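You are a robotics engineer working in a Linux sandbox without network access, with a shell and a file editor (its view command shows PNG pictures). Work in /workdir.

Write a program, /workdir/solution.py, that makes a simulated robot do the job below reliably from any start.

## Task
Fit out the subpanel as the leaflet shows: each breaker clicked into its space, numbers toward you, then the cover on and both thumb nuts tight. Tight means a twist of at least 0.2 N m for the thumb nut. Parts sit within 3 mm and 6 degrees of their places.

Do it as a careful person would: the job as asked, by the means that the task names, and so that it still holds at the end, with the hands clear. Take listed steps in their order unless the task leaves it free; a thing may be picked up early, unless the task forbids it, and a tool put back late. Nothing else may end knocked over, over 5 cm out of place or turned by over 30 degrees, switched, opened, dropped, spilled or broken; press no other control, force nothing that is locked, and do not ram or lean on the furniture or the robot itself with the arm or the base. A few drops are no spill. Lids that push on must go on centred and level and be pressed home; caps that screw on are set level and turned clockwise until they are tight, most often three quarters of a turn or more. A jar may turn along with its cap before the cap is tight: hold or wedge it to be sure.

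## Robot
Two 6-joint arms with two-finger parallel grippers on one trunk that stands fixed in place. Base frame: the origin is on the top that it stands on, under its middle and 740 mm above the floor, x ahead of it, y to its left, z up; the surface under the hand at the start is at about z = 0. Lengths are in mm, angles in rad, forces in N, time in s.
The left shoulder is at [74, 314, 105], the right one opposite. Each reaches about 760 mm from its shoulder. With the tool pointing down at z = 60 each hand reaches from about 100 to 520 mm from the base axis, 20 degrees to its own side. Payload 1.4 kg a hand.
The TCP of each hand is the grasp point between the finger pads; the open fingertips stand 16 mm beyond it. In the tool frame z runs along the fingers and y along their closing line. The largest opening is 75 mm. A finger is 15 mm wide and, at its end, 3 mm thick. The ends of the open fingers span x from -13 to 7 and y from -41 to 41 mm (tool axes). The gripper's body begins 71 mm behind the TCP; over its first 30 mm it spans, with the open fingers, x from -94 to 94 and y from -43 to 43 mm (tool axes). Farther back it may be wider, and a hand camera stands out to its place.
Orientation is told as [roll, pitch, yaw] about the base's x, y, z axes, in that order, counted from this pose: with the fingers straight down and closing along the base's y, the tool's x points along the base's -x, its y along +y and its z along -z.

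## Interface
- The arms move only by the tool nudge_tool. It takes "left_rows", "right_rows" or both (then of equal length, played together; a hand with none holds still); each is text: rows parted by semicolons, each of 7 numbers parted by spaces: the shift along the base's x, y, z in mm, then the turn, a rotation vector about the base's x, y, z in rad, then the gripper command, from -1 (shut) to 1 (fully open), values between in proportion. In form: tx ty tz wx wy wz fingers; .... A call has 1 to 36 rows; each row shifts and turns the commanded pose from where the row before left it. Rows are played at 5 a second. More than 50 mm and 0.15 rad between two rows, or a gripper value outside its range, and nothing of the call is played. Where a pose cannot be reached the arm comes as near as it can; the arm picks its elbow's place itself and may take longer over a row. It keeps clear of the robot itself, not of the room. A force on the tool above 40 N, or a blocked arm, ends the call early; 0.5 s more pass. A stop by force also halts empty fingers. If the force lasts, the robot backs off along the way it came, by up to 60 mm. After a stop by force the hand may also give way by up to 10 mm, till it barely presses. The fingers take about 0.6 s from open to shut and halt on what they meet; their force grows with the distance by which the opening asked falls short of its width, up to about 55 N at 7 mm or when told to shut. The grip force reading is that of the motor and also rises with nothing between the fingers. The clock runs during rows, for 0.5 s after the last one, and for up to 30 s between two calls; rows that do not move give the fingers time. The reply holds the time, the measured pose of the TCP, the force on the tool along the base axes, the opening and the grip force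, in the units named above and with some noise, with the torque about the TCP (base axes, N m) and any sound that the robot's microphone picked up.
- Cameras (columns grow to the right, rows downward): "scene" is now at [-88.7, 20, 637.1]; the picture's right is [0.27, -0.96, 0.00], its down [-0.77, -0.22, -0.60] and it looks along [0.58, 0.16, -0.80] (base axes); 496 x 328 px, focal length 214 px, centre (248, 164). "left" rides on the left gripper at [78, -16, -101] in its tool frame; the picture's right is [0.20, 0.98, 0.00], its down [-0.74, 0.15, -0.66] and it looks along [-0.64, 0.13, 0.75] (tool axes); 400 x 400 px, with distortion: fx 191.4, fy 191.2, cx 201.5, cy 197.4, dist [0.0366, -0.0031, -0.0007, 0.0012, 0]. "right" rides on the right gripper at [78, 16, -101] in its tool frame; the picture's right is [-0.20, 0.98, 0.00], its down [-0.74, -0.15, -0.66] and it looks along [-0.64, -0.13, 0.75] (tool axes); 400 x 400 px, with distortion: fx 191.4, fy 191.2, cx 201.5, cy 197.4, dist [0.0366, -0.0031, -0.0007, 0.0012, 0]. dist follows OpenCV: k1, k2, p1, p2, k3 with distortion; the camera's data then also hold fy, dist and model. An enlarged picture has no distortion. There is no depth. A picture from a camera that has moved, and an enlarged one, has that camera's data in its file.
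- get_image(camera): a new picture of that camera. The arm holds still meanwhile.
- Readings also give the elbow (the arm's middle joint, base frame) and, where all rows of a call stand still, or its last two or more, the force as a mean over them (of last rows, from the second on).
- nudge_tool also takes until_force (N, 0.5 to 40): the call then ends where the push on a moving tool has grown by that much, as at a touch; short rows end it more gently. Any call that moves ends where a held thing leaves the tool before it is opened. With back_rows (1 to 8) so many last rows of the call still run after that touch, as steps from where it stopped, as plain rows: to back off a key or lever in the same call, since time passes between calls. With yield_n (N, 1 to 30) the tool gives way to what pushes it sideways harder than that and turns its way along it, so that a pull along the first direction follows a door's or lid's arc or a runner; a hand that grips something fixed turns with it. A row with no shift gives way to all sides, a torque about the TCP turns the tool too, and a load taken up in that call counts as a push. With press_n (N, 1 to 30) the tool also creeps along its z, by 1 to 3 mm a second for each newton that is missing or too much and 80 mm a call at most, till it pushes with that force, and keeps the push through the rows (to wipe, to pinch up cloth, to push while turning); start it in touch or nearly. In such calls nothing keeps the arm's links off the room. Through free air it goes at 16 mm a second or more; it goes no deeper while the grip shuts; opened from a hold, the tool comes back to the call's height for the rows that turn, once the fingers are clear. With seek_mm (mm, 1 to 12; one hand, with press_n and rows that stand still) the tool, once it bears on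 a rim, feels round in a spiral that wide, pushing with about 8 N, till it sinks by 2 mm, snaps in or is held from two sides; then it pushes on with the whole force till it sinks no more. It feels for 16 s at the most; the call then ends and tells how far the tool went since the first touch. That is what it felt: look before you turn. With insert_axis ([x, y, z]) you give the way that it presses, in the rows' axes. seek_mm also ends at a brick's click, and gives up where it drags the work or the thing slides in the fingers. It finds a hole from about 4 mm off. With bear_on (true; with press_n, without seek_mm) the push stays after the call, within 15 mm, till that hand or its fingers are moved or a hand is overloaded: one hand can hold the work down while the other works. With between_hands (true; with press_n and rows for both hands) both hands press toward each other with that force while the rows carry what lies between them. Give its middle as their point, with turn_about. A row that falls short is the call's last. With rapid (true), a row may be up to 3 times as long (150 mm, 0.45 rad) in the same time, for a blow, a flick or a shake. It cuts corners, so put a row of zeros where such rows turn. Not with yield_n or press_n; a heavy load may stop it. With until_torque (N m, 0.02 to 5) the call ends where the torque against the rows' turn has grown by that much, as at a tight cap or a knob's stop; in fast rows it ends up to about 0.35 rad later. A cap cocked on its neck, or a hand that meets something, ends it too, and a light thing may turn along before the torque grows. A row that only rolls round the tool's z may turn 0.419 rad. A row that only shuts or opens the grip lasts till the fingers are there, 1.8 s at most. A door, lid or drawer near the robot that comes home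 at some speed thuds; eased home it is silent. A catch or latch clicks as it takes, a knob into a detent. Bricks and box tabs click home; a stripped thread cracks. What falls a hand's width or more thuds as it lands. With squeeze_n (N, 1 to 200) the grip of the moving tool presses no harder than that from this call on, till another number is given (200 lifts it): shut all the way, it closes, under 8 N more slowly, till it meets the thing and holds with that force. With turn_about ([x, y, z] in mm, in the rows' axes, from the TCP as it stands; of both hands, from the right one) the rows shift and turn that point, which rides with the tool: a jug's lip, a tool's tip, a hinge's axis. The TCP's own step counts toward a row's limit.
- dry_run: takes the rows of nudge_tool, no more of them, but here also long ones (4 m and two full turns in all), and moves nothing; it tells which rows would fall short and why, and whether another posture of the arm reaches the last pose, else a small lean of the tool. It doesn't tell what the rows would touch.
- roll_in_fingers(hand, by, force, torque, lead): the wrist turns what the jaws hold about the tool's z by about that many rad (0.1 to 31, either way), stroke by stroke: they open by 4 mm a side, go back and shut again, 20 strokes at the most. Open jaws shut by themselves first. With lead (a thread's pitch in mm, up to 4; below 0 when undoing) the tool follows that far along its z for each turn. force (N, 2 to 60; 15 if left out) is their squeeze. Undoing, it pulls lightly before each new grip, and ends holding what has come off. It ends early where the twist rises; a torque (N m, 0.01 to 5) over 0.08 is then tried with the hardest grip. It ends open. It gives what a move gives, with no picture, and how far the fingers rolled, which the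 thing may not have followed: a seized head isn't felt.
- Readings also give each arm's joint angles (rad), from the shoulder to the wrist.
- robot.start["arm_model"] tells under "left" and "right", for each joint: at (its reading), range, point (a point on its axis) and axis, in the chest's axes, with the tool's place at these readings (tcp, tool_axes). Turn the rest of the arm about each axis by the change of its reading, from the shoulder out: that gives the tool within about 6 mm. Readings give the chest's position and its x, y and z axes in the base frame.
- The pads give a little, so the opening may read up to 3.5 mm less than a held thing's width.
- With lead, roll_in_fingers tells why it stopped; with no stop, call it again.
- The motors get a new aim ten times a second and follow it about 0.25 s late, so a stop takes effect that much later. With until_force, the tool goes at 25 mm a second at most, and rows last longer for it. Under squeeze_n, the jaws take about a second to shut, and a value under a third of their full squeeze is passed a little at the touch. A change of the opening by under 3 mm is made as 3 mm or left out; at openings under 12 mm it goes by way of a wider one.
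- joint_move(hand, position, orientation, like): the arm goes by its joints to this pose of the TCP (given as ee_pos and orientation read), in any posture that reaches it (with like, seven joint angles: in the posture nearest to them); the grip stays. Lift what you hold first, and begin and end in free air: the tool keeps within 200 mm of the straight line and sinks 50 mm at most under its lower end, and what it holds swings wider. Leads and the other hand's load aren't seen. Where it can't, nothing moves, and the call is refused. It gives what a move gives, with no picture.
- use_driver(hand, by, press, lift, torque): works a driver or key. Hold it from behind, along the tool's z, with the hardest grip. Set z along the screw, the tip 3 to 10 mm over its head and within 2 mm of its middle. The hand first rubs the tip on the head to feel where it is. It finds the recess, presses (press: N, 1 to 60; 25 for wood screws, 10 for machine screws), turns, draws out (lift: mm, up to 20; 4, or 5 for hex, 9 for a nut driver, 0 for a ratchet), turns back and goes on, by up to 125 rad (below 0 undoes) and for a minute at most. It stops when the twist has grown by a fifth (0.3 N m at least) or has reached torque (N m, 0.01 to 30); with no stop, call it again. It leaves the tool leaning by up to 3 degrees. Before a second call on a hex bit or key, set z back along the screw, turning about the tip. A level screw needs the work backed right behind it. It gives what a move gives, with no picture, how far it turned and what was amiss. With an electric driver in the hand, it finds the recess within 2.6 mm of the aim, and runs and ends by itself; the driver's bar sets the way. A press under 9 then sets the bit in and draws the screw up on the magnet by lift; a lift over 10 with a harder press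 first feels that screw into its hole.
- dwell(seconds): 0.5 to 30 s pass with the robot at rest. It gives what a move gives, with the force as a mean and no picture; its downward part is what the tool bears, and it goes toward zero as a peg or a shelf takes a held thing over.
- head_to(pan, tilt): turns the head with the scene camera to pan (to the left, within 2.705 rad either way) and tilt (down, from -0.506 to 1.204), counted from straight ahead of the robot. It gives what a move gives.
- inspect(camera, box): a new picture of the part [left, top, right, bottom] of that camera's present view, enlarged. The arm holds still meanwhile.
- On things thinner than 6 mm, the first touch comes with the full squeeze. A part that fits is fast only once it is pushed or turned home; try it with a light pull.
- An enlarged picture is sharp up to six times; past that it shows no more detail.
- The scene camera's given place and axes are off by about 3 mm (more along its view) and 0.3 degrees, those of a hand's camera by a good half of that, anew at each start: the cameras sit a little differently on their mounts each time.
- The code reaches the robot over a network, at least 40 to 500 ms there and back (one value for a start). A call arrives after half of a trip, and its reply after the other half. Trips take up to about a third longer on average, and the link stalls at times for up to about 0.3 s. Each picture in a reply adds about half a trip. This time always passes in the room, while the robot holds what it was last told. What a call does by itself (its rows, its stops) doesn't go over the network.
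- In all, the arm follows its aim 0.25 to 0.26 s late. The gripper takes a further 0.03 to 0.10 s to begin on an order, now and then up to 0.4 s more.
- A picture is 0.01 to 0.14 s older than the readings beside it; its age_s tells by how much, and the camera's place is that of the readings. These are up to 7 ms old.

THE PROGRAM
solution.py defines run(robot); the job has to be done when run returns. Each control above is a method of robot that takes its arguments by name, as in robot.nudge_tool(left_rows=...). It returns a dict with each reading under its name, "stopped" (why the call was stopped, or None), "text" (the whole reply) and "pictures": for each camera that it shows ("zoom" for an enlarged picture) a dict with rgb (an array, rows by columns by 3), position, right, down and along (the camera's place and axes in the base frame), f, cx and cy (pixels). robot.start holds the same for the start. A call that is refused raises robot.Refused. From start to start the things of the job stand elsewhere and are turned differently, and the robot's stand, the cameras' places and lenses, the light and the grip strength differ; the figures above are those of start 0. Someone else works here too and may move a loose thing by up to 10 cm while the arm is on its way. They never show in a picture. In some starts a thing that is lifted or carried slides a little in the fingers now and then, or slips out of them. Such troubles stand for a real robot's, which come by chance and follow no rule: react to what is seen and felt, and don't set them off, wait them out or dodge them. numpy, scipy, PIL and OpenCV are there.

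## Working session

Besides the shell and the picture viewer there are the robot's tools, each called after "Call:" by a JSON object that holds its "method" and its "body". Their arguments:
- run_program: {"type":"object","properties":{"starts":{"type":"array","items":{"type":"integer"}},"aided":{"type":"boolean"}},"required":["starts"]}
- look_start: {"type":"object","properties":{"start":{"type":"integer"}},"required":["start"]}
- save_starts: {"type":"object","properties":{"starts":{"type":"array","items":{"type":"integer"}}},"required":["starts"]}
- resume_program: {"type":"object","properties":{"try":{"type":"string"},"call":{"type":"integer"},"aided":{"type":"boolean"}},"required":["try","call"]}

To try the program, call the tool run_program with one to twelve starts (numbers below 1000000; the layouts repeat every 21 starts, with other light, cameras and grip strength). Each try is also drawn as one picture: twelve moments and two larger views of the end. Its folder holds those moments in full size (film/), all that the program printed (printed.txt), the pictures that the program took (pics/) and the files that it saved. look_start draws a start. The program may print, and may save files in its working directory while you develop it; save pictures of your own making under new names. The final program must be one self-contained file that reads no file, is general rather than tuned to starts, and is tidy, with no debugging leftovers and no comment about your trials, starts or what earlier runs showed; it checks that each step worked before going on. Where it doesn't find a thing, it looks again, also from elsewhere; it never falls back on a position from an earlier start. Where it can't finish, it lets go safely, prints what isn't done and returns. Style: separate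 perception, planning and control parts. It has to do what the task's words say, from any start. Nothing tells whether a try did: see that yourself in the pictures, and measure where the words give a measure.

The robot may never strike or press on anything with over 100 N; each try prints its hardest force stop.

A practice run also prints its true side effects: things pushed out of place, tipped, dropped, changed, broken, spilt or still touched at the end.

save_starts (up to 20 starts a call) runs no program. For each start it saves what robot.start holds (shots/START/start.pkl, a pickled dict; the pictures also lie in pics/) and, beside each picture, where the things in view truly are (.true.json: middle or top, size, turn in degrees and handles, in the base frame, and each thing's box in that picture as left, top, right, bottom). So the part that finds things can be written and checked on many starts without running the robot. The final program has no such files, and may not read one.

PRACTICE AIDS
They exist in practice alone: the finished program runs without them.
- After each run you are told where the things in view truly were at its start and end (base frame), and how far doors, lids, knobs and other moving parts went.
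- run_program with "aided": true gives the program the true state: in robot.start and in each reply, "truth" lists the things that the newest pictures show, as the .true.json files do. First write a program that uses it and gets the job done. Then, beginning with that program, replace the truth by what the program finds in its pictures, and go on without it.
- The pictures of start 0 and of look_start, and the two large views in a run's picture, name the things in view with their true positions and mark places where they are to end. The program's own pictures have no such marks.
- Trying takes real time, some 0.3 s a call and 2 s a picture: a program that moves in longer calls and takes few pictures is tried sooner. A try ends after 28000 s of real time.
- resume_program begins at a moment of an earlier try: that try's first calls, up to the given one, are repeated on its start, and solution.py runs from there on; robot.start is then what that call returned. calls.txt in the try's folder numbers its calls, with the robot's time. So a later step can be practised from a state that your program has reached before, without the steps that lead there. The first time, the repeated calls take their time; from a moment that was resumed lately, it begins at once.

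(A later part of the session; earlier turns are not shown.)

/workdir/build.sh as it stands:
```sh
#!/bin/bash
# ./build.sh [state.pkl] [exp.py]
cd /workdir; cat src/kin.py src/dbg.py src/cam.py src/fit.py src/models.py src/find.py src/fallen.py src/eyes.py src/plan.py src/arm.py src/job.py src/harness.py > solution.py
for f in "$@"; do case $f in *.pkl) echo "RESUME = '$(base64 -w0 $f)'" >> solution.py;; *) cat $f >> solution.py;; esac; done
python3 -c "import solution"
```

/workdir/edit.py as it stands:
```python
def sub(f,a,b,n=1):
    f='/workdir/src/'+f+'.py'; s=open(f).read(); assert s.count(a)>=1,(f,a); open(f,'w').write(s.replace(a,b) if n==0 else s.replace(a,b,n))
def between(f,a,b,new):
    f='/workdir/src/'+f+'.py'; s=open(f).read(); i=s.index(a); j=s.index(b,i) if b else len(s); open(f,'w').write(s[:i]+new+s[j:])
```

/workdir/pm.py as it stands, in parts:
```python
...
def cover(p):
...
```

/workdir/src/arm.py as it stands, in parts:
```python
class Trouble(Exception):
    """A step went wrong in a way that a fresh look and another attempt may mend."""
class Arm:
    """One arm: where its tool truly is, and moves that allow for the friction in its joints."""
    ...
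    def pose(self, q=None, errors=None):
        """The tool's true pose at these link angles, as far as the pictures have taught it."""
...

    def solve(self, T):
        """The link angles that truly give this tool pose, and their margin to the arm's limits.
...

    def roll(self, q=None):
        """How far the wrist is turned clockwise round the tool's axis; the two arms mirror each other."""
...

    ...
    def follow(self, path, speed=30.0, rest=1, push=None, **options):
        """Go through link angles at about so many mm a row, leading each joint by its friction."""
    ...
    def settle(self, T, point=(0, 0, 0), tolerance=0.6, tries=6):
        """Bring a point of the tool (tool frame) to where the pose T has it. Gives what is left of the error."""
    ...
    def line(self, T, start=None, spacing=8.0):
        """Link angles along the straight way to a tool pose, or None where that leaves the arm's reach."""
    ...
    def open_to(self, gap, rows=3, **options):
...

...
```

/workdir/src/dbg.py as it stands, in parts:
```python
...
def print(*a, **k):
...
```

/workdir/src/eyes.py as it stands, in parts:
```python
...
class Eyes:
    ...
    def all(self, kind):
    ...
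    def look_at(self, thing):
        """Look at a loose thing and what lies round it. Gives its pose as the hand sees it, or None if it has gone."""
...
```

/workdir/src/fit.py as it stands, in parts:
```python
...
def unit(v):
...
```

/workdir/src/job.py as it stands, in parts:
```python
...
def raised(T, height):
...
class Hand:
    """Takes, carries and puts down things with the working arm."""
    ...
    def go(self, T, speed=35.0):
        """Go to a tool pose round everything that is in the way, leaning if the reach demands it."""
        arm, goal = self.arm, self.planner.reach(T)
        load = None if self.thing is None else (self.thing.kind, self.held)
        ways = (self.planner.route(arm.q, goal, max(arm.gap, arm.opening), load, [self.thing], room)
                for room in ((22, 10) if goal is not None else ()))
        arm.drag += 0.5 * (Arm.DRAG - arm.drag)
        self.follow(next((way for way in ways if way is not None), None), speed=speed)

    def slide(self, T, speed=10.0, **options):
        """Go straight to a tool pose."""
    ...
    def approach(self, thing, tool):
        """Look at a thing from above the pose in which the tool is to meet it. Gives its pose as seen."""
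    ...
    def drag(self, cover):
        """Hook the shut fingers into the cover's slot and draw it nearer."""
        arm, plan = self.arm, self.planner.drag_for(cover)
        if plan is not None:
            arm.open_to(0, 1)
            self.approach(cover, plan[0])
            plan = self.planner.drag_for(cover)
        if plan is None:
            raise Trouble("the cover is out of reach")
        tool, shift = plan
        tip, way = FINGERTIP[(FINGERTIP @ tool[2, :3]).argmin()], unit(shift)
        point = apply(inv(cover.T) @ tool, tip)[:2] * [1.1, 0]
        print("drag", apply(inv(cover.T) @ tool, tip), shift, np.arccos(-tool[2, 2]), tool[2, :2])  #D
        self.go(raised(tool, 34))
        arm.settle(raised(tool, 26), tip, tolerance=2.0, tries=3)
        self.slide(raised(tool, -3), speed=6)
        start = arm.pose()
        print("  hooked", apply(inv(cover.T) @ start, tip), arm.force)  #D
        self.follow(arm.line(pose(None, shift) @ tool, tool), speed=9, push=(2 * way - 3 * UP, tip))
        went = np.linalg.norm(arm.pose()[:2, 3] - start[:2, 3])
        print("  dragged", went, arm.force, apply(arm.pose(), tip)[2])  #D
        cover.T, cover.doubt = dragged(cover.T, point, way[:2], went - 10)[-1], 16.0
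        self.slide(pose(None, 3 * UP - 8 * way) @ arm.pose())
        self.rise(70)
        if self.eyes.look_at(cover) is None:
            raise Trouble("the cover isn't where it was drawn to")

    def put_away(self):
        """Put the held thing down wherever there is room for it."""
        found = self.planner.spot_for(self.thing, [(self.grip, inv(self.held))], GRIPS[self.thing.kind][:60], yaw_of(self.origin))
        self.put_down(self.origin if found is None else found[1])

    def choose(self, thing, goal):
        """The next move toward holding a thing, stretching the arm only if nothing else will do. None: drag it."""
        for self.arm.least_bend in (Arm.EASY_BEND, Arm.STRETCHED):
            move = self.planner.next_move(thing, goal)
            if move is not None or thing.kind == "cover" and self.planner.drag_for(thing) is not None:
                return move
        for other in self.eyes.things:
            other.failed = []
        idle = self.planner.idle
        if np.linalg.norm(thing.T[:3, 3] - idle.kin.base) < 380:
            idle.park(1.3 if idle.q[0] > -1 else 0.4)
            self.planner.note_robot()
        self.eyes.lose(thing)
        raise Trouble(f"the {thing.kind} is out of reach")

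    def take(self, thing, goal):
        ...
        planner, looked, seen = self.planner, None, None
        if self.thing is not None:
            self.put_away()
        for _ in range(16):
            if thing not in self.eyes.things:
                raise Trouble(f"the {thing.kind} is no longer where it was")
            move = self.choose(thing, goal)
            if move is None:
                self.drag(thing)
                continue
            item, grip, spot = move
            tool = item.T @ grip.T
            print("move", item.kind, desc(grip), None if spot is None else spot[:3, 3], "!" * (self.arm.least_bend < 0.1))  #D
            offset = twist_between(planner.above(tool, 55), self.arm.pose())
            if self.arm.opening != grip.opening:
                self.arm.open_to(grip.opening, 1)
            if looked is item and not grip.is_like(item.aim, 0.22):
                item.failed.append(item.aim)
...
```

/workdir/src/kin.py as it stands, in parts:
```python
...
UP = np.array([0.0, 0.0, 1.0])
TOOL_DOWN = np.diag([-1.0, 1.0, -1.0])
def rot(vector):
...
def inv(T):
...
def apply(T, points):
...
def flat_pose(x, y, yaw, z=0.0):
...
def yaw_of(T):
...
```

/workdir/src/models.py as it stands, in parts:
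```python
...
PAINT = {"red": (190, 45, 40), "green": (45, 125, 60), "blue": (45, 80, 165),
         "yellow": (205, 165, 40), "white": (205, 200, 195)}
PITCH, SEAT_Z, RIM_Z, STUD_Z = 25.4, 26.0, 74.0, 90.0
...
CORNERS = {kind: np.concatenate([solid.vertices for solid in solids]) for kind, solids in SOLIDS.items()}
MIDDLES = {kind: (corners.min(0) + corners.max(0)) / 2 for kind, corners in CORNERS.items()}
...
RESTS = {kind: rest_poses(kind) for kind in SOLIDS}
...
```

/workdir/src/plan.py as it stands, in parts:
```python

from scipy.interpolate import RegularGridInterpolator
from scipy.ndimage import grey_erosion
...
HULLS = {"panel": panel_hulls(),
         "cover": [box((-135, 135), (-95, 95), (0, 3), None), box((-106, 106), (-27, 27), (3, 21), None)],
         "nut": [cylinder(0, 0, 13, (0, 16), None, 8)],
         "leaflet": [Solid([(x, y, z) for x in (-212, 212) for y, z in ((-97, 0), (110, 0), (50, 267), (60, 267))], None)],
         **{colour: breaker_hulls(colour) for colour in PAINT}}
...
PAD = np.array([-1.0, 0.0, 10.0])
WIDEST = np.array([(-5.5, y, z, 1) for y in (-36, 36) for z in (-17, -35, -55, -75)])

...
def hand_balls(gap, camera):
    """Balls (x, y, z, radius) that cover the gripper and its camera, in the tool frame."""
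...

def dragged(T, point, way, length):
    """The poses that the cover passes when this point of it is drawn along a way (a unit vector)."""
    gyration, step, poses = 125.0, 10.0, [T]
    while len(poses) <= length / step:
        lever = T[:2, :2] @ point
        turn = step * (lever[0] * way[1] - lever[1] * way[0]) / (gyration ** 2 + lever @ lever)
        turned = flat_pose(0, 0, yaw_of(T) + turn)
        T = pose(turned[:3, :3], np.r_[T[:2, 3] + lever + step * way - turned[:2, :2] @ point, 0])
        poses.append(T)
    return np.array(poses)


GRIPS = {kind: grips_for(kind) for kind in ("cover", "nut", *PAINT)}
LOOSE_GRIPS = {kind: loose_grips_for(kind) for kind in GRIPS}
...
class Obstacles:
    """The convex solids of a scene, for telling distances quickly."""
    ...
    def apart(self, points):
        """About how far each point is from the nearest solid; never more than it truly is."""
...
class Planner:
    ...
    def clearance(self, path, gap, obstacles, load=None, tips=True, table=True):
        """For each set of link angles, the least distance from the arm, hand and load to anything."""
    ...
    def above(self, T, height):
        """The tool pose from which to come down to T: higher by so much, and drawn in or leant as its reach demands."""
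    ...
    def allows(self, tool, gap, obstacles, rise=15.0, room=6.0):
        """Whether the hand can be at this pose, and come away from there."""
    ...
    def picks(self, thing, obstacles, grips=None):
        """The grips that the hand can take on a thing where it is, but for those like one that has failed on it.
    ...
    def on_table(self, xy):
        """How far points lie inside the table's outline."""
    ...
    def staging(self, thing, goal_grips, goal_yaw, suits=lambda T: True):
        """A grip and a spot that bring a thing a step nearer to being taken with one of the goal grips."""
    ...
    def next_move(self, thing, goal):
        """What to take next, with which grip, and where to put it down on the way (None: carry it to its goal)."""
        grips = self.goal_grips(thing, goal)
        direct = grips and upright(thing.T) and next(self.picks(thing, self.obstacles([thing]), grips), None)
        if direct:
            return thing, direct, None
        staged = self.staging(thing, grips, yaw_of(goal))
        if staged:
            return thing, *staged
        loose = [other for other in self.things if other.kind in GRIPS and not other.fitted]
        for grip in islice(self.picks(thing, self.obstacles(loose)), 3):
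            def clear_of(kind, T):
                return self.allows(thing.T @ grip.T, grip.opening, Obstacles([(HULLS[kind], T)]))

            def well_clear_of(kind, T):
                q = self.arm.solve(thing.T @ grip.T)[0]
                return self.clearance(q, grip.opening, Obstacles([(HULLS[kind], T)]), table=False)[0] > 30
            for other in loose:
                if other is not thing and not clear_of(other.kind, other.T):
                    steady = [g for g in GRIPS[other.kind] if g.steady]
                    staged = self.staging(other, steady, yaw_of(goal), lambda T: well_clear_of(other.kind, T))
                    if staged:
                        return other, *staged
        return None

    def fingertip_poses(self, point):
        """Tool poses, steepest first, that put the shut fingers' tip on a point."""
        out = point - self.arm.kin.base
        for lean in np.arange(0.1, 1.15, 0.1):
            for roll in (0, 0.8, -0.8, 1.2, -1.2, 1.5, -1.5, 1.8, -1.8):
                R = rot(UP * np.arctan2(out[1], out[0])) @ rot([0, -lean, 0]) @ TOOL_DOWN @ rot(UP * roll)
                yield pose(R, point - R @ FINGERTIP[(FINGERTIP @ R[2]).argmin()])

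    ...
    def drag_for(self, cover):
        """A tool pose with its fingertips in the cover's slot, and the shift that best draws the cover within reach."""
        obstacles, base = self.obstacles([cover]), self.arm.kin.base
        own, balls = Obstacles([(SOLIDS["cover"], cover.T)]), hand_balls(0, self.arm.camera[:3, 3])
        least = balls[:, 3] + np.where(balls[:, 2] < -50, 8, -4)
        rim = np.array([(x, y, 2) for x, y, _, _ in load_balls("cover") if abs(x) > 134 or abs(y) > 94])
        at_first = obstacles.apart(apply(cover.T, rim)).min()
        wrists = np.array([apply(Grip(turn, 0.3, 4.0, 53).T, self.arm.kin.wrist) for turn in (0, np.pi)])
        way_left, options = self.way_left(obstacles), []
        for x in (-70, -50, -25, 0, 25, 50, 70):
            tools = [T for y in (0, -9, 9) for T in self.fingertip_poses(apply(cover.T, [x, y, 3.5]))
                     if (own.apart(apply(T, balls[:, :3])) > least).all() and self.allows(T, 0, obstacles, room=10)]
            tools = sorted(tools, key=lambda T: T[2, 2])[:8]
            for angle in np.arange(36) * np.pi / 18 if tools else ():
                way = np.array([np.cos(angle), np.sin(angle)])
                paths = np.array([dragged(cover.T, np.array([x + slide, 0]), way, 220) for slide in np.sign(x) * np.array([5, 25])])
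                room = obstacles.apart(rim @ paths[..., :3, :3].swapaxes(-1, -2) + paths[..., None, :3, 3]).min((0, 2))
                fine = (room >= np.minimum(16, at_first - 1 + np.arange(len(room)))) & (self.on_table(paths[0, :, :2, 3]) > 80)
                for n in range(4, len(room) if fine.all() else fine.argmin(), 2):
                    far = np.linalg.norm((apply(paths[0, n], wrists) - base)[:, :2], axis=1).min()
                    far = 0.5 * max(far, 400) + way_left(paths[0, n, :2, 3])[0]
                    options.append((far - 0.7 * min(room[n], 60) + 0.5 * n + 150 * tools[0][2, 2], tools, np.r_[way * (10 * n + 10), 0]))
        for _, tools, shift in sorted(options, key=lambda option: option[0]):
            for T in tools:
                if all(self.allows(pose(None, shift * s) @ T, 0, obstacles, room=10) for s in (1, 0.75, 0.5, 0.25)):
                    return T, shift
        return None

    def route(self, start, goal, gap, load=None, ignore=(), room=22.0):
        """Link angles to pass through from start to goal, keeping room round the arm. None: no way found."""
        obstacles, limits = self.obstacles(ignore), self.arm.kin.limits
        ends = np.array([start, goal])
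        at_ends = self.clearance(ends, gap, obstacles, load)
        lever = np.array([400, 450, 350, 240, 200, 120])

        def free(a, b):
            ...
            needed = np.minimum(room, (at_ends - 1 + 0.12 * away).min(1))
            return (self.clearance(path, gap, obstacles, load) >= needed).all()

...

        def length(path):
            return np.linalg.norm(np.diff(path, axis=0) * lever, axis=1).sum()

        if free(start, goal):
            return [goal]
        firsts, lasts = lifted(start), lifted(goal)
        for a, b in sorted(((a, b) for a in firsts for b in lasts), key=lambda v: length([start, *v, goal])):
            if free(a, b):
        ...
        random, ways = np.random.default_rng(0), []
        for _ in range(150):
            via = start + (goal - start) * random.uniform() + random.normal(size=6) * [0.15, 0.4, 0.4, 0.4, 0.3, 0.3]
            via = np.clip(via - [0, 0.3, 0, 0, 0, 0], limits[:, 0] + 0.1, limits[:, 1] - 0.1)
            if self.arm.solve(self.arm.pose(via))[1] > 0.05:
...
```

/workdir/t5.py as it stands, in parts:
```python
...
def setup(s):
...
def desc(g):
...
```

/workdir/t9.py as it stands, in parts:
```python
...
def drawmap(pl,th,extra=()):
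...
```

```bash
cd /workdir && cp -r src src_033 && cat > e.py <<'E'
from edit import *
between('plan','def dragged(T, point, way, length):','GRIPS = {kind','''def nudge(middle, point, shift, gyration):
    """How a thing moves over the table when one point of it is shifted a little."""
    lever = (point - middle)[:2]
    turn = (lever[0] * shift[1] - lever[1] * shift[0]) / (gyration ** 2 + lever @ lever)
    c, s = np.cos(turn), np.sin(turn)
    R = np.array([[c, -s, 0], [s, c, 0], [0, 0, 1]])
    return pose(R, point + shift - R @ point)


def dragged(T, point, way, length):
    """The poses, one each 10 mm, that the cover passes when this point of it is drawn along a way (a unit vector)."""
    poses = [T]
    while len(poses) <= length / 10:
        poses.append(nudge(poses[-1][:3, 3], apply(poses[-1], point), 10 * way, 125.0) @ poses[-1])
    return np.array(poses)


def footprint(kind, T):
    """Points all round a thing's outline on the table."""
    corners = apply(T, CORNERS[kind]) * [1, 1, 0]
    ring = corners[ConvexHull(corners[:, :2]).vertices]
    return np.linspace(ring, np.roll(ring, 1, 0), 12).reshape(-1, 3)


def swept(kind, T, tool, way, length, short=0.0, slip=0.0):
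    """The poses, one each 10 mm, that a thing passes when the fingers' straight edge sweeps it along a way.
    The edge may end so much short of its plan, and the thing may slip along it by so much of the way."""
    rim, tip, front = apply(inv(T), footprint(kind, T)), apply(tool, FENCE), tool[:3, 0]
    ahead, gyration, poses = unit(tool[:3, 2] * [1, 1, 0]), 0.6 * rim.std(0).sum(), [T]
    for gone in np.arange(0, length, 5):
        points = apply(poses[-1], rim)
        local = points - tip - (gone + 5) * way
        depth = np.where(local @ ahead < -short, -local @ front, 0).clip(0, 8)
        shift = depth.max() * (way + slip * ahead) / (way @ front)
        poses.append(nudge(apply(poses[-1], MIDDLES[kind]), points[np.argmax(depth - 1e-3 * local @ front)], shift, gyration) @ poses[-1])
    return np.array(poses[::2])


''')
sub('plan','WIDEST = ','''FENCE_GAP, FENCE = 32.0, np.array([7.0, 0.0, 16.0])
LEVERS = np.array([400, 450, 350, 240, 200, 120])
WIDEST = ''')
between('plan','        loose = [other for other in self.things if other.kind in GRIPS','    def fingertip_poses','''        for grip in islice(self.picks(thing, self.obstacles(self.loose())), 3):
            tool = thing.T @ grip.T
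            move = self.making_room(thing, [tool, self.above(tool, 55)], grip.opening, yaw_of(goal))
            if move:
                return move
        return None

    def loose(self):
        return [thing for thing in self.things if thing.kind in GRIPS and not thing.fitted]

    def making_room(self, thing, tools, gap, goal_yaw):
        """A move that takes one of a thing's loose neighbours well out of the way of these tool poses."""
        path = [self.arm.solve(T)[0] for T in tools]

        def room(kind, T):
            return self.clearance(path, gap, Obstacles([(HULLS[kind], T)]), table=False).min()

        for other in sorted(self.loose(), key=lambda other: room(other.kind, other.T)):
            if other is not thing and room(other.kind, other.T) < 8:
                steady = [grip for grip in GRIPS[other.kind] if grip.steady]
                staged = self.staging(other, steady, goal_yaw, lambda T: room(other.kind, T) > 30)
                if staged:
                    return other, *staged
        return None

''')
sub('plan','way = np.array([np.cos(angle), np.sin(angle)])','way = np.array([np.cos(angle), np.sin(angle), 0])')
sub('plan','np.array([x + slide, 0]), way','(x + slide, 0, 0), way')
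sub('plan','np.r_[way * (10 * n + 10), 0]','way * (10 * n + 10)')
between('plan','    def route(self','            return (self.clearance(path, gap, obstacles, load)','''    def fences(self, thing, side, hook):
        """Tool poses, the farthest first, that lay the fingers' straight edge beside a thing, turned toward it by hook."""
        middle = apply(thing.T, MIDDLES[thing.kind]) * [1, 1, 0]
        out = middle - self.arm.kin.base
        heading = rot(UP * (np.arctan2(out[1], out[0]) + side * hook))
        rim = (footprint(thing.kind, thing.T) - middle) @ heading
        for past in np.arange(rim[:, 0].max() + 12, 8, -4):
            for lean, low in ((1.15, 6), (1.25, 10), (1.33, 13), (1.36, 18))[:1 if thing.kind == "nut" else None]:
                R = heading @ rot([0, -lean, 0]) @ TOOL_DOWN @ rot(UP * side * np.pi / 2)
                tip = middle + heading @ [past, side * ((side * rim[:, 1]).min() - 12), low + FENCE_GAP / 2 + 4]
                yield pose(R, tip - R @ FENCE)

    def sweep_for(self, thing, ignore=()):
        """A tool pose beside a thing, the shift that best sweeps it nearer, and its pose after that."""
        obstacles, kind, options = self.obstacles([thing, *ignore]), thing.kind, []
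        rim = apply(inv(thing.T), footprint(kind, thing.T)[::4] + 2 * UP)

        def far(poses):
            return np.linalg.norm(poses[..., :2, :] @ np.r_[MIDDLES[kind], 1] - self.arm.kin.base[:2], axis=-1)

        for side, hook in product((-1, 1), np.arange(-0.15, 0.7, 0.15)):
            tool = next((T for T in self.fences(thing, side, hook) if self.allows(T, FENCE_GAP, obstacles)), None)
            for inward in (-0.1, 0.05, 0.2, 0.35) if tool is not None else ():
                way = rot(UP * side * inward) @ tool[:3, 0]
                paths = np.array([swept(kind, thing.T, tool, way, 180, *odds) for odds in product((0, 7), (0.15, -0.15))])
                points = rim @ paths[..., :3, :3].swapaxes(-1, -2) + paths[..., None, :3, 3]
                room = np.minimum(obstacles.apart(points), self.on_table(points[..., :2])).min((0, 2))
                fine, gains = room >= min(15, room[0] - 1), far(thing.T) - far(paths).max(0)
                options += [(0.1 * n - gains[n], tool, 10 * n * way, paths[0, n])
                            for n in range(4, len(room) if fine.all() else fine.argmin(), 2) if gains[n] > 8]
        for _, tool, shift, end in sorted(options, key=lambda option: option[0]):
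            if all(self.allows(pose(None, shift * s) @ tool, FENCE_GAP, obstacles) for s in (1, 0.75, 0.5, 0.25)):
                return tool, shift, end
        return None

    def route(self, start, goal, gap, load=None, ignore=()):
        """Link angles to pass through from start to goal: a roomy way, unless a tight one is much shorter."""
        obstacles = self.obstacles(ignore)
        tight = self.way(start, goal, gap, load, obstacles, 10.0)
        if tight is None or length([start, *tight]) < 150:
            return tight
        roomy = self.way(start, goal, gap, load, obstacles, 22.0)
        return roomy if roomy and length([start, *roomy]) < length([start, *tight]) + 250 else tight

    def way(self, start, goal, gap, load, obstacles, room):
        """Link angles to pass through from start to goal, keeping room round the arm. None: no way found."""
        ends, limits = np.array([start, goal]), self.arm.kin.limits
        at_ends = self.clearance(ends, gap, obstacles, load)

        def free(a, b):
            path = np.linspace(a, b, int(length([a, b]) / 14) + 2)
            away = np.linalg.norm((path[:, None] - ends) * LEVERS, axis=2)
            needed = np.minimum(room, (at_ends - 1 + 0.12 * away).min(1))
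''')
sub('plan','''        def length(path):
            return np.linalg.norm(np.diff(path, axis=0) * lever, axis=1).sum()

''','')
sub('plan','def nudge(','''def length(path):
    """About how far the arm's parts travel through these link angles."""
    return np.linalg.norm(np.diff(path, axis=0) * LEVERS, axis=1).sum()


def nudge(''')
sub('plan','''        for _ in range(150):
            via = start + (goal - start) * random.uniform() + random.normal(size=6) * [0.15, 0.4, 0.4, 0.4, 0.3, 0.3]
            via = np.clip(via - [0, 0.3, 0, 0, 0, 0], limits[:, 0] + 0.1, limits[:, 1] - 0.1)''','''        for width in np.linspace(0.3, 1.3, 180):
            aside = random.normal([0, -0.3, 0, 0, 0, 0], [0.15, 0.4, 0.4, 0.4, 0.3, 0.3])
            via = np.clip(start + (goal - start) * random.uniform() + width * aside, limits[:, 0] + 0.1, limits[:, 1] - 0.1)''')
sub('plan','from scipy.interpolate','from itertools import product\nfrom scipy.interpolate')
sub('job','''        ways = (self.planner.route(arm.q, goal, max(arm.gap, arm.opening), load, [self.thing], room)
                for room in ((22, 10) if goal is not None else ()))
        arm.drag += 0.5 * (Arm.DRAG - arm.drag)
        self.follow(next((way for way in ways if way is not None), None), speed=speed)''','''        way = None if goal is None else self.planner.route(arm.q, goal, max(arm.gap, arm.opening), load, [self.thing])
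        if load and way and len(way) > 1: print("  via", [arm.pose(q)[:3, 3].round() for q in way])  #D
        arm.drag += 0.5 * (Arm.DRAG - arm.drag)
        self.follow(way, speed=speed)''')
sub('job','point = apply(inv(cover.T) @ tool, tip)[:2] * [1.1, 0]','point = apply(inv(cover.T) @ tool, tip) * [1.1, 0, 0]')
sub('job','dragged(cover.T, point, way[:2], went - 10)','dragged(cover.T, point, way, went - 10)')
sub('job','    def put_away(self):','''    def sweep(self, thing):
        """Lay the fingers' straight edge beside a thing that is too far to be gripped, and sweep it nearer."""
        arm, planner = self.arm, self.planner
        arm.open_to(FENCE_GAP, 1)
        seen = self.approach(thing, planner.sweep_for(thing)[0])
        plan = planner.sweep_for(thing)
        if plan is None:
            return
        (tool, shift, end), seems = plan, apply(seen, MIDDLES[thing.kind]) - apply(thing.T, MIDDLES[thing.kind])
        print("sweep", thing.kind, tool[:3, 3], tool[:3, 2] * 100, shift, seems, arm.least_bend)  #D
        tool = raised(tool, seems[2])
        self.go(planner.above(tool, 55))
        self.slide(tool)
        arm.settle(tool, FENCE, tolerance=3.0, tries=2)
        print("  laid", apply(arm.pose(), FENCE) - apply(tool, FENCE), arm.force)  #D
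        self.follow(arm.line(pose(None, shift) @ tool, tool), speed=8)
        print("  swept", apply(arm.pose(), FENCE) - apply(tool, FENCE) - shift, arm.force, end[:3, 3])  #D
        thing.T, thing.doubt, thing.failed = end, 14.0, []
        self.slide(pose(None, -12 * unit(shift)) @ tool @ pose(None, shift @ tool[:3, :3] - 20 * UP))
        self.go(planner.above(raised(arm.pose(), 50), 40))
        if self.eyes.look_at(thing) is None:
            raise Trouble(f"the {thing.kind} isn't where it was swept to")

    def put_away(self):''')
between('job','    def choose(self, thing, goal):','        for other in self.eyes.things:','''    def choose(self, thing, goal):
        """The next move toward holding a thing, stretching the arm only if nothing else will do. None: draw it nearer."""
        planner = self.planner
        for self.arm.least_bend in (Arm.EASY_BEND, Arm.STRETCHED):
            move = planner.next_move(thing, goal)
            if move or (planner.drag_for if thing.kind == "cover" else planner.sweep_for)(thing):
                return move
            move = thing.kind != "cover" and planner.room_to_sweep(thing, goal)
            if move:
                return move
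''')
sub('job','''                self.drag(thing)
''','''                (self.drag if thing.kind == "cover" else self.sweep)(thing)
''')
sub('plan','    def route(self','''    def room_to_sweep(self, thing, goal):
        """A move that takes a loose neighbour out of the way, if the thing could then be swept nearer."""
        plan = self.sweep_for(thing, [other for other in self.loose() if other.kind != "cover"])
        if plan is None:
            return None
        tool, shift, _ = plan
        tools = [self.above(tool, 55)] + [pose(None, shift * s) @ tool for s in np.linspace(0, 1.3, 6)]
        return self.making_room(thing, tools, FENCE_GAP, yaw_of(goal))

    def route(self''')
sub('plan','''        """A tool pose beside a thing, the shift that best sweeps it nearer, and its pose after that."""
''','''        """A tool pose beside a far thing, the shift that best sweeps it nearer, and its pose after that."""
        if thing.propped or np.linalg.norm(thing.T[:3, 3] - self.arm.kin.base) < 520:
            return None
''')
E
python3 e.py && ./build.sh && cat > t24.py <<'E'
from t9 import *
def play(s,T=None,kind='yellow'):
    arm,pl,th,P=setup(s)
    t=[t for t in th if t.kind==kind][0]
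    if T is not None: t.T=T
    far=sorted([x for x in th if x.kind=='blue'],key=lambda x:-np.linalg.norm(x.T[:3,3]-arm.kin.base))[0]
    th[:]=[x for x in th if x.kind not in PAINT or x is t or x is far]
    G=P@pose(None,(2.5*PITCH,0,SEAT_Z)); ex=[(t.T,kind)]; hand=Hand(arm,None,pl); hand.eyes=type('E',(),dict(things=th,lose=lambda s,t:0))()
    for i in range(6):
        t0=time.time()
        try: m=hand.choose(t,G)
        except Trouble as e: print(s,e); break
        if m is None:
            tool,sh,end=pl.sweep_for(t); t.T=end; ex.append((end,kind))
            print(s,'sweep',arm.least_bend,tool[:3,3],tool[:3,2]*100,tool[:3,0]*100,sh,'r',np.linalg.norm((apply(end,MIDDLES[kind])-arm.kin.base)[:2]).round(),round(time.time()-t0,1))
        else:
            print(s,m[0].kind,desc(m[1]),arm.least_bend,round(time.time()-t0,1))
            if m[0] is t: break
            ex.append((m[0].T,m[0].kind)); m[0].T=m[2]
    return drawmap(pl,th,ex)
if __name__=='__main__':
    lying=flat_pose(742,550,np.radians(69))@RESTS['yellow'][1]
    Image.fromarray(np.hstack([play(4),play(19,lying),play(6,flat_pose(760,560,1.)@RESTS['yellow'][2])])).save('pics/m.png')
E
python3 t24.py
```

```text
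4 the yellow is out of reach
19 blue A0.9 0.03 2.1
19 sweep 0.03 [745.2 605.3  41.3] [ 95.8  19.6 -20.9] [ 20. -98.  -0.] [ -17.8 -118.7   -0. ] r 698.0 1.1
19 sweep 0.3 [751.  502.1  36.8] [ 96.7  -8.5 -23.8] [ -8.7 -99.6  -0. ] [-22.7 -76.7  -0. ] r 679.0 0.6
19 blue A0.5 0.3 0.9
19 sweep 0.3 [769.  316.4  32.5] [ 91.2  -2.7 -40.8] [  3. 100.  -0.] [-44.1 132.9  -0. ] r 659.0 0.7
19 yellow B1.6 0.3 0.8
6 blue A0.7 0.03 1.2
6 sweep 0.03 [790.4 511.7  36.8] [ 91.   33.8 -23.8] [-34.8  93.7  -0. ] [-64.8  76.1  -0. ] r 729.0 1.1
6 sweep 0.3 [754.5 586.4  41.3] [ 87.4  43.9 -20.9] [-44.9  89.4  -0. ] [-58.2  54.9  -0. ] r 714.0 0.6
6 the yellow is out of reach
```

```bash
cd /workdir && cat > t25.py <<'E'
from t9 import *
arm,pl,th,P=setup(4); t=[t for t in th if t.kind=='yellow'][0]
th[:]=[x for x in th if x.kind not in PAINT or x is t]
arm.least_bend=0.03; ob=pl.obstacles([t])
for side,hook in product((-1,1),(-0.3,-0.15,0,0.15,0.3)):
    reach=next((T for T in pl.fences(t,side,hook) if arm.solve(T)[1]>0.05),None)
    tool=next((T for T in pl.fences(t,side,hook) if pl.allows(T,FENCE_GAP,ob)),None)
    r=lambda T: None if T is None else (np.linalg.norm((apply(T,FENCE)-arm.kin.base)[:2]).round(),np.arccos(-T[2,2]).round(2),T[2,3].round(),pl.clearance(arm.solve(T)[0],FENCE_GAP,ob,tips=False).round(1))
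    print(side,hook,r(reach),r(tool))
    if tool is not None:
      for inward in (-0.1,0.05,0.2):
        way=rot(UP*side*inward)@tool[:3,0]
        paths=np.array([swept('yellow',t.T,tool,way,120,*odds) for odds in product((0,7),(0.15,-0.15))])
        print('    ',inward,[np.linalg.norm(p[[6,9,12],:2,3]-arm.kin.base[:2],axis=1).round() for p in paths])
E
python3 t25.py
```

```text
-1 -0.3 (np.float64(781.0), np.float64(1.25), np.float64(35.0), array([10.8])) (np.float64(781.0), np.float64(1.25), np.float64(35.0), array([10.8]))
     -0.1 [array([779., 796., 815.]), array([776., 785., 796.]), array([779., 796., 815.]), array([776., 785., 796.])]
     0.05 [array([775., 787., 802.]), array([776., 789., 803.]), array([775., 787., 802.]), array([776., 789., 803.])]
     0.2 [array([775., 785., 795.]), array([775., 786., 791.]), array([775., 785., 795.]), array([775., 786., 791.])]
-1 -0.15 (np.float64(786.0), np.float64(1.36), np.float64(41.0), array([12.])) (np.float64(786.0), np.float64(1.36), np.float64(41.0), array([12.]))
     -0.1 [array([775., 780., 794.]), array([776., 788., 802.]), array([775., 780., 794.]), array([776., 788., 802.])]
     0.05 [array([776., 785., 796.]), array([775., 785., 790.]), array([776., 785., 796.]), array([775., 785., 791.])]
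     0.2 [array([775., 787., 801.]), array([772., 777., 775.]), array([775., 787., 801.]), array([772., 777., 777.])]
-1 0 (np.float64(774.0), np.float64(1.33), np.float64(37.0), array([9.4])) (np.float64(774.0), np.float64(1.33), np.float64(37.0), array([9.4]))
     -0.1 [array([776., 786., 797.]), array([774., 785., 791.]), array([776., 786., 797.]), array([774., 785., 791.])]
     0.05 [array([776., 788., 802.]), array([772., 777., 777.]), array([776., 788., 799.]), array([772., 777., 776.])]
     0.2 [array([774., 784., 790.]), array([768., 767., 761.]), array([774., 783., 784.]), array([768., 767., 758.])]
-1 0.15 None None
-1 0.3 None None
1 -0.3 (np.float64(790.0), np.float64(1.33), np.float64(37.0), array([0.2])) (np.float64(786.0), np.float64(1.33), np.float64(37.0), array([9.]))
     -0.1 [array([764., 781., 802.]), array([756., 756., 760.]), array([764., 784., 802.]), array([756., 756., 760.])]
     0.05 [array([760., 770., 781.]), array([753., 747., 745.]), array([760., 770., 782.]), array([753., 747., 745.])]
     0.2 [array([756., 758., 762.]), array([752., 742., 734.]), array([757., 759., 764.]), array([752., 742., 734.])]
1 -0.15 (np.float64(786.0), np.float64(1.36), np.float64(41.0), array([-0.4])) (np.float64(774.0), np.float64(1.25), np.float64(35.0), array([7.7]))
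     -0.1 [array([760., 771., 787.]), array([753., 747., 749.]), array([764., 770., 788.]), array([755., 749., 750.])]
     0.05 [array([759., 758., 769.]), array([752., 743., 736.]), array([765., 768., 773.]), array([758., 750., 741.])]
     0.2 [array([760., 760., 761.]), array([753., 747., 741.]), array([766., 771., 774.]), array([760., 761., 766.])]
1 0 (np.float64(774.0), np.float64(1.33), np.float64(37.0), array([-11.9])) None
1 0.15 None None
1 0.3 None None
```

View /workdir/pics/m.png

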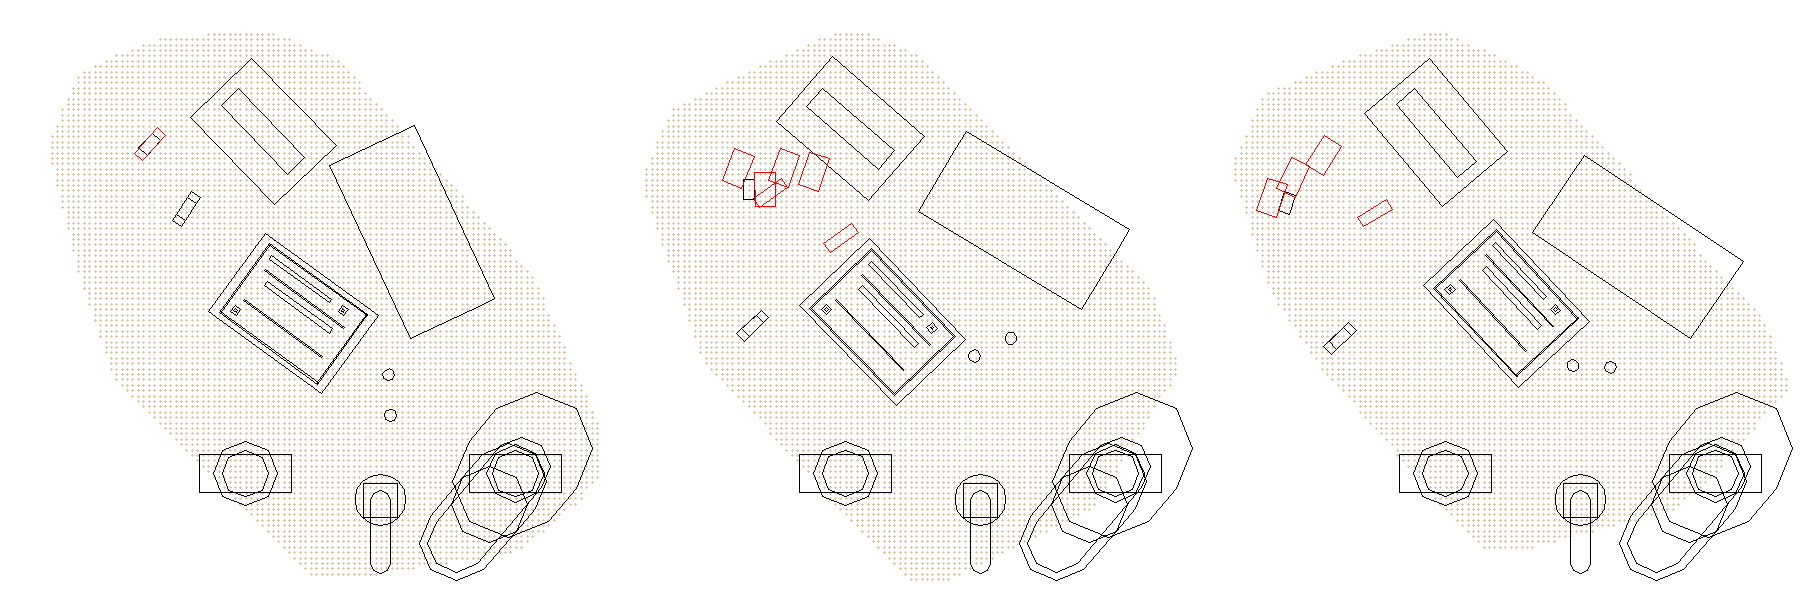

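```bash
cd /workdir && cat >> t25.py <<'E'
for hook in (-0.22,-0.15,-0.08):
  seen=set()
  for T in pl.fences(t,1,hook):
    key=np.arccos(-T[2,2]).round(2)
    if arm.solve(T)[1]>0.05 and key not in seen:
        seen.add(key)
        b=hand_balls(FENCE_GAP,arm.camera[:3,3]); c=apply(T,b[:,:3]); d=ob.apart(c)-b[:,3]; k=d.argmin()
        print(hook,key,np.linalg.norm((apply(T,FENCE)-arm.kin.base)[:2]).round(),d[k].round(1),b[k],'in cover',apply(inv(th[1].T),c[k]), 'table',(c[:,2]-b[:,3]).min().round(1))
E
python3 t25.py | tail -12
```

```text
1 0.3 None None
-0.22 1.36 788.0 19.0 [-81. -29. -62.  14.] in cover [ -31.1 -128.    26. ] table 12.0
-0.22 1.33 784.0 21.8 [-81. -29. -62.  14.] in cover [ -27.9 -130.8   23.4] table 9.4
-0.22 1.25 780.0 24.8 [-81. -29. -62.  14.] in cover [ -24.4 -133.8   27.1] table 10.8
-0.22 1.15 772.0 29.9 [-81. -29. -62.  14.] in cover [ -18.4 -138.9   31.4] table 7.9
-0.15 1.36 786.0 12.8 [-81. -29. -62.  14.] in cover [ -31.5 -121.8   26. ] table 12.0
-0.15 1.33 782.0 15.4 [-81. -29. -62.  14.] in cover [ -28.  -124.4   23.4] table 9.4
-0.15 1.25 778.0 18.1 [-81. -29. -62.  14.] in cover [ -24.4 -127.1   27.1] table 10.8
-0.15 1.15 766.0 25.1 [-81. -29. -62.  14.] in cover [ -14.8 -134.1   31.4] table 7.9
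-0.08 1.33 780.0 8.8 [-81. -29. -62.  14.] in cover [ -28.4 -117.8   23.4] table 9.4
-0.08 1.36 780.0 9.0 [-81. -29. -62.  14.] in cover [ -28.7 -117.7   26. ] table 12.0
-0.08 1.25 772.0 13.4 [-81. -29. -62.  14.] in cover [ -21.2 -122.4   27.1] table 10.8
```

```bash
cd /workdir && cat > e.py <<'E'
from edit import *
between('plan','def swept(','GRIPS = {kind','''def sweeping(tool, side, inward, bend):
    """Tool poses, one each 5 mm, that carry the fingers' straight edge along an arc of this curvature."""
    tip, way = apply(tool, FENCE), rot(UP * side * inward) @ tool[:3, 0]
    step = pose(None, tip + 5 * way) @ flat_pose(0, 0, 5 * side * bend) @ pose(None, -tip)
    return np.array([np.linalg.matrix_power(step, n) @ tool for n in range(45)])


def swept(kind, T, tools, short, slip):
    """The poses that a thing passes when the fingers' straight edge sweeps it along through these tool poses.
    The edge may end so much short of its plan, and the thing may slip along it by so much of the way."""
    rim, tips = apply(inv(T), footprint(kind, T)), tools[:, :3] @ np.r_[FENCE, 1]
    gyration, poses = 0.6 * rim.std(0).sum(), [T]
    for tool, tip, way in zip(tools[1:], tips[1:], unit(np.diff(tips, axis=0))):
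        points, front, ahead = apply(poses[-1], rim), tool[:3, 0], unit(tool[:3, 2] * [1, 1, 0])
        depth = np.where((points - tip) @ ahead < -short, (tip - points) @ front, -99)
        shift = np.clip(depth.max(), 0, 8) * (way + slip * ahead) / (way @ front)
        poses.append(nudge(apply(poses[-1], MIDDLES[kind]), points[depth.argmax()], shift, gyration) @ poses[-1])
    return np.array(poses)


''')
between('plan','    def sweep_for(','    def route(self','''    def sweep_for(self, thing, ignore=()):
        """The tool poses that best sweep a far thing nearer, and its pose after that. None: nothing is gained."""
        obstacles, kind, base, best = self.obstacles([thing, *ignore]), thing.kind, self.arm.kin.base, (8.0, None)
        if thing.propped or np.linalg.norm(thing.T[:3, 3] - base) < 520:
            return None
        rim = apply(inv(thing.T), footprint(kind, thing.T)[::4] + 2 * UP)
        for side, hook in product((-1, 1), np.arange(-0.3, 0.7, 0.1)):
            tool = next((T for T in self.fences(thing, side, hook) if self.allows(T, FENCE_GAP, obstacles)), None)
            for inward, bend in product((0.05, 0.2, 0.35), (0.0015, 0.003, 0.005)) if tool is not None else ():
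                tools = sweeping(tool, side, inward, bend)
                path, margins = zip(*(self.arm.solve(T) for T in tools))
                fine = (np.array(margins) > 0.03) & (self.clearance(path, FENCE_GAP, obstacles, tips=False) > 5)
                tools = tools[:np.argmin([*fine, False])]
                if len(tools) > 8:
                    paths = np.array([swept(kind, thing.T, tools, *odds) for odds in ((0, -0.07), (0, 0.07), (6, 0))])
                    points = rim @ paths[..., :3, :3].swapaxes(-1, -2) + paths[..., None, :3, 3]
                    room = np.minimum(obstacles.apart(points), self.on_table(points[..., :2]) - 10).min((0, 2))
                    far = np.linalg.norm((paths[..., :3, :] @ np.r_[MIDDLES[kind], 1] - base)[..., :2], axis=2).max(0)
                    gains = np.where(np.minimum.accumulate(room) > min(15, room[0] - 1), far[0] - far, 0)
                    if gains.max() > best[0]:
                        best = gains.max(), (tools[:gains.argmax() + 1], paths[0, gains.argmax()])
        return best[1]

    def room_to_sweep(self, thing, goal):
        """A move that takes a loose neighbour out of the way, if the thing could then be swept nearer."""
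        plan = self.sweep_for(thing, [other for other in self.loose() if other.kind != "cover"])
        return plan and self.making_room(thing, [self.above(plan[0][0], 55), *plan[0][::4]], FENCE_GAP, yaw_of(goal))

''')
between('job','    def sweep(self, thing):','    def put_away','''    def sweep(self, thing):
        """Lay the fingers' straight edge beside a thing that is too far to be gripped, and sweep it nearer."""
        arm, planner = self.arm, self.planner
        arm.open_to(FENCE_GAP, 1)
        seen = self.approach(thing, planner.sweep_for(thing)[0][0])
        plan = planner.sweep_for(thing)
        if plan is None:
            return
        seems = apply(seen, MIDDLES[thing.kind]) - apply(thing.T, MIDDLES[thing.kind])
        tools = raised(plan[0], np.clip(seems[2], -5, 10))
        print("sweep", thing.kind, tools[0][:3, 3], tools[0][:3, 2] * 100, tools[-1][:3, 3], seems, arm.least_bend)  #D
        self.go(planner.above(tools[0], 55))
        self.slide(tools[0])
        arm.settle(tools[0], FENCE, tolerance=3.0, tries=2)
        print("  laid", apply(arm.pose(), FENCE) - apply(tools[0], FENCE), arm.force)  #D
        self.follow([arm.solve(T)[0] for T in tools[::-2][::-1]], speed=12)
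        print("  swept", apply(arm.pose(), FENCE) - apply(tools[-1], FENCE), arm.force, plan[1][:3, 3])  #D
        thing.T, thing.doubt, thing.failed = plan[1], 14.0, []
        self.follow([arm.solve(tools[-3])[0]])
        self.go(planner.above(raised(tools[-3], 30), 55))
        if self.eyes.look_at(thing) is None:
            raise Trouble(f"the {thing.kind} isn't where it was swept to")

''')
E
python3 e.py && ./build.sh && grep -n -A3 "^def unit" src/*.py && sed -i "s/tool,sh,end=pl.sweep_for(t)/tools,end=pl.sweep_for(t); tool=tools[0]; sh=tools[-1][:3,3]-tool[:3,3]/" t24.py && python3 t24.py
```

```text
src/fit.py:68:def unit(v):
src/fit.py-69-    return v / np.maximum(np.linalg.norm(v, axis=-1, keepdims=True), 1e-9)
src/fit.py-70-
src/fit.py-71-
4 blue B0.9 0.3 2.0
4 sweep 0.3 [795.5 456.2  36.8] [ 95.5  17.7 -23.8] [-18.2  98.3  -0. ] [-145.6  118.8    0. ] r 679.0 2.4
4 yellow A1.0 0.3 0.7
19 blue A0.9 0.3 3.4
19 sweep 0.3 [737.9 604.4  41.3] [ 94.7  24.3 -20.9] [ 24.9 -96.9  -0. ] [ -15.1 -191.6    0. ] r 637.0 3.3
19 sweep 0.3 [744.5 417.1  36.8] [ 90.4 -35.5 -23.8] [-36.6 -93.1  -0. ] [ -82.6 -115.1    0. ] r 556.0 3.7
19 yellow A2.2 0.03 2.2
6 blue A0.7 0.3 2.9
6 sweep 0.3 [788.5 510.1  36.8] [ 95.9  15.  -23.8] [-15.5  98.8  -0. ] [-146.2   97.     0. ] r 688.0 3.3
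6 sweep 0.3 [645.5 720.5  36.8] [ 93.9  24.8 -23.8] [ 25.5 -96.7  -0. ] [ -51.2 -198.8    0. ] r 533.0 5.9
6 yellow B-1.6 0.3 0.8
```

View /workdir/pics/m.png

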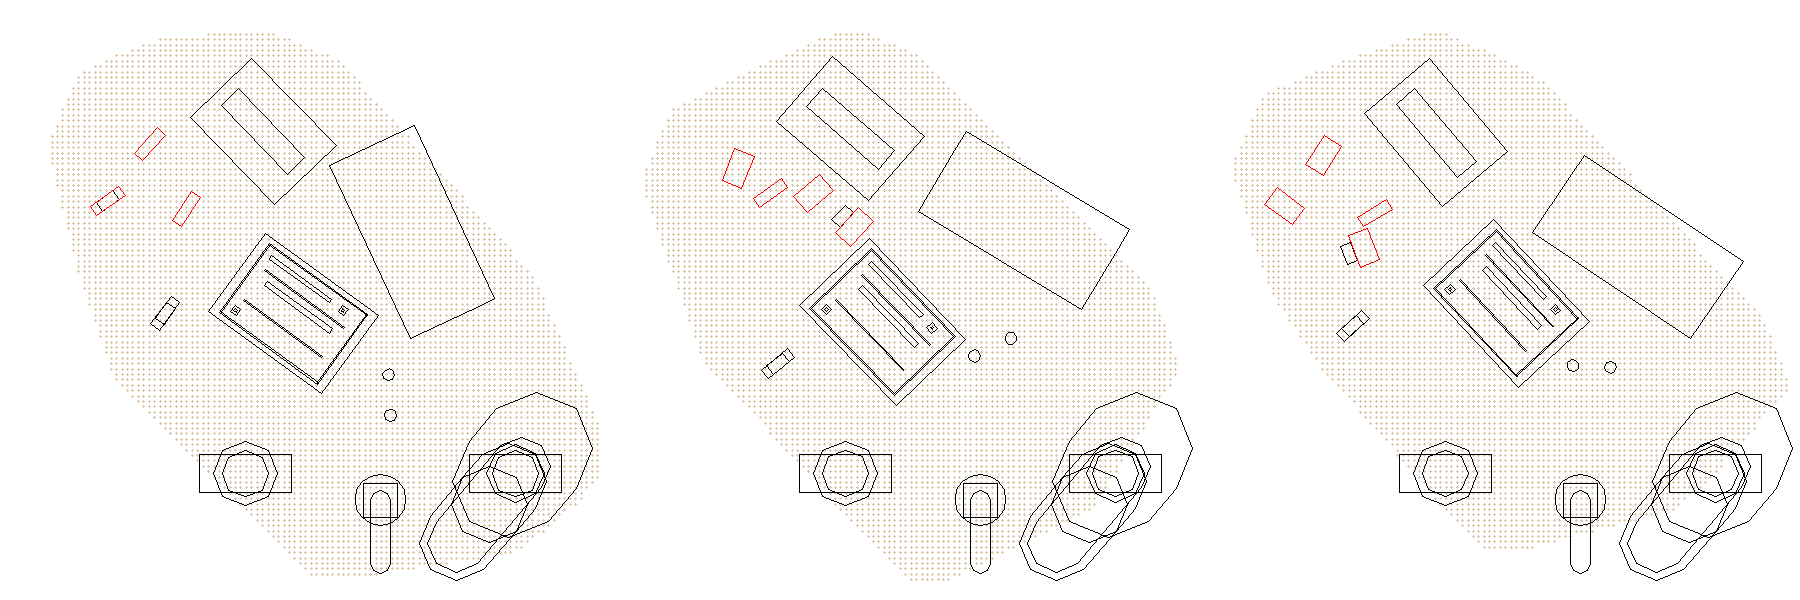

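```bash
cd /workdir && cat > e.py <<'E'
from edit import *
sub('plan','''        depth = np.where((points - tip) @ ahead < -short, (tip - points) @ front, -99)
        shift = np.clip(depth.max(), 0, 8) * (way + slip * ahead) / (way @ front)
        poses.append(nudge(apply(poses[-1], MIDDLES[kind]), points[depth.argmax()], shift, gyration) @ poses[-1])''',
'''        past, depth = (points - tip) @ ahead + short, (tip - points) @ front
        first = np.argmax(np.where(past < 0, depth, -99))
        glancing = (depth - 0.5 * past.clip(0)).max() > depth[first] + 1
        shift = np.clip(depth[first], 0, 8) * (way + (0.7 if glancing else slip) * ahead) / (way @ front)
        poses.append(nudge(apply(poses[-1], MIDDLES[kind]), points[first], shift, gyration) @ poses[-1])''')
sub('plan','np.roll(ring, 1, 0), 12)','np.roll(ring, 1, 0), 20)')
sub('plan','footprint(kind, thing.T)[::4]','footprint(kind, thing.T)[::7]')
sub('plan','''                    gains = np.where(np.minimum.accumulate(room) > min(15, room[0] - 1), far[0] - far, 0)
                    if gains.max() > best[0]:
                        best = gains.max(), (tools[:gains.argmax() + 1], paths[0, gains.argmax()])''',
'''                    fine = (np.minimum.accumulate(room) > min(15, room[0] - 1)) & (far < far[0] - 8)
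                    worth = fine * (far[0] - far.clip(480) + room.clip(0, 60))
                    if worth.max() > best[0]:
                        best = worth.max(), (tools[:worth.argmax() + 1], paths[0, worth.argmax()])''')
sub('plan','(8.0, None)','(0.0, None)')
E
python3 e.py && ./build.sh && python3 t24.py
```

```text
4 blue B0.9 0.3 1.9
4 sweep 0.3 [795.5 456.2  36.8] [ 95.5  17.7 -23.8] [-18.2  98.3  -0. ] [-139.7   92.2    0. ] r 726.0 2.8
4 sweep 0.3 [705.6 667.6  41.3] [ 92.1  32.8 -20.9] [ 33.6 -94.2  -0. ] [ -89.9 -159.8    0. ] r 654.0 5.2
4 yellow B1.0 0.3 0.7
19 blue B1.0s0.5 0.3 3.9
19 sweep 0.3 [737.9 604.4  41.3] [ 94.7  24.3 -20.9] [ 24.9 -96.9  -0. ] [-104. -151.    0.] r 665.0 3.0
19 blue A0.3 0.3 0.3
19 yellow B1.6 0.3 0.7
6 blue A0.7 0.3 2.4
6 sweep 0.3 [788.5 510.1  36.8] [ 95.9  15.  -23.8] [-15.5  98.8  -0. ] [-80.5  78.6   0. ] r 712.0 2.6
6 sweep 0.3 [680.  700.1  32.5] [ 70.6  57.9 -40.8] [ 63.4 -77.3  -0. ] [ -36.5 -188.8    0. ] r 576.0 4.0
6 yellow A-0.8 0.3 0.7
```

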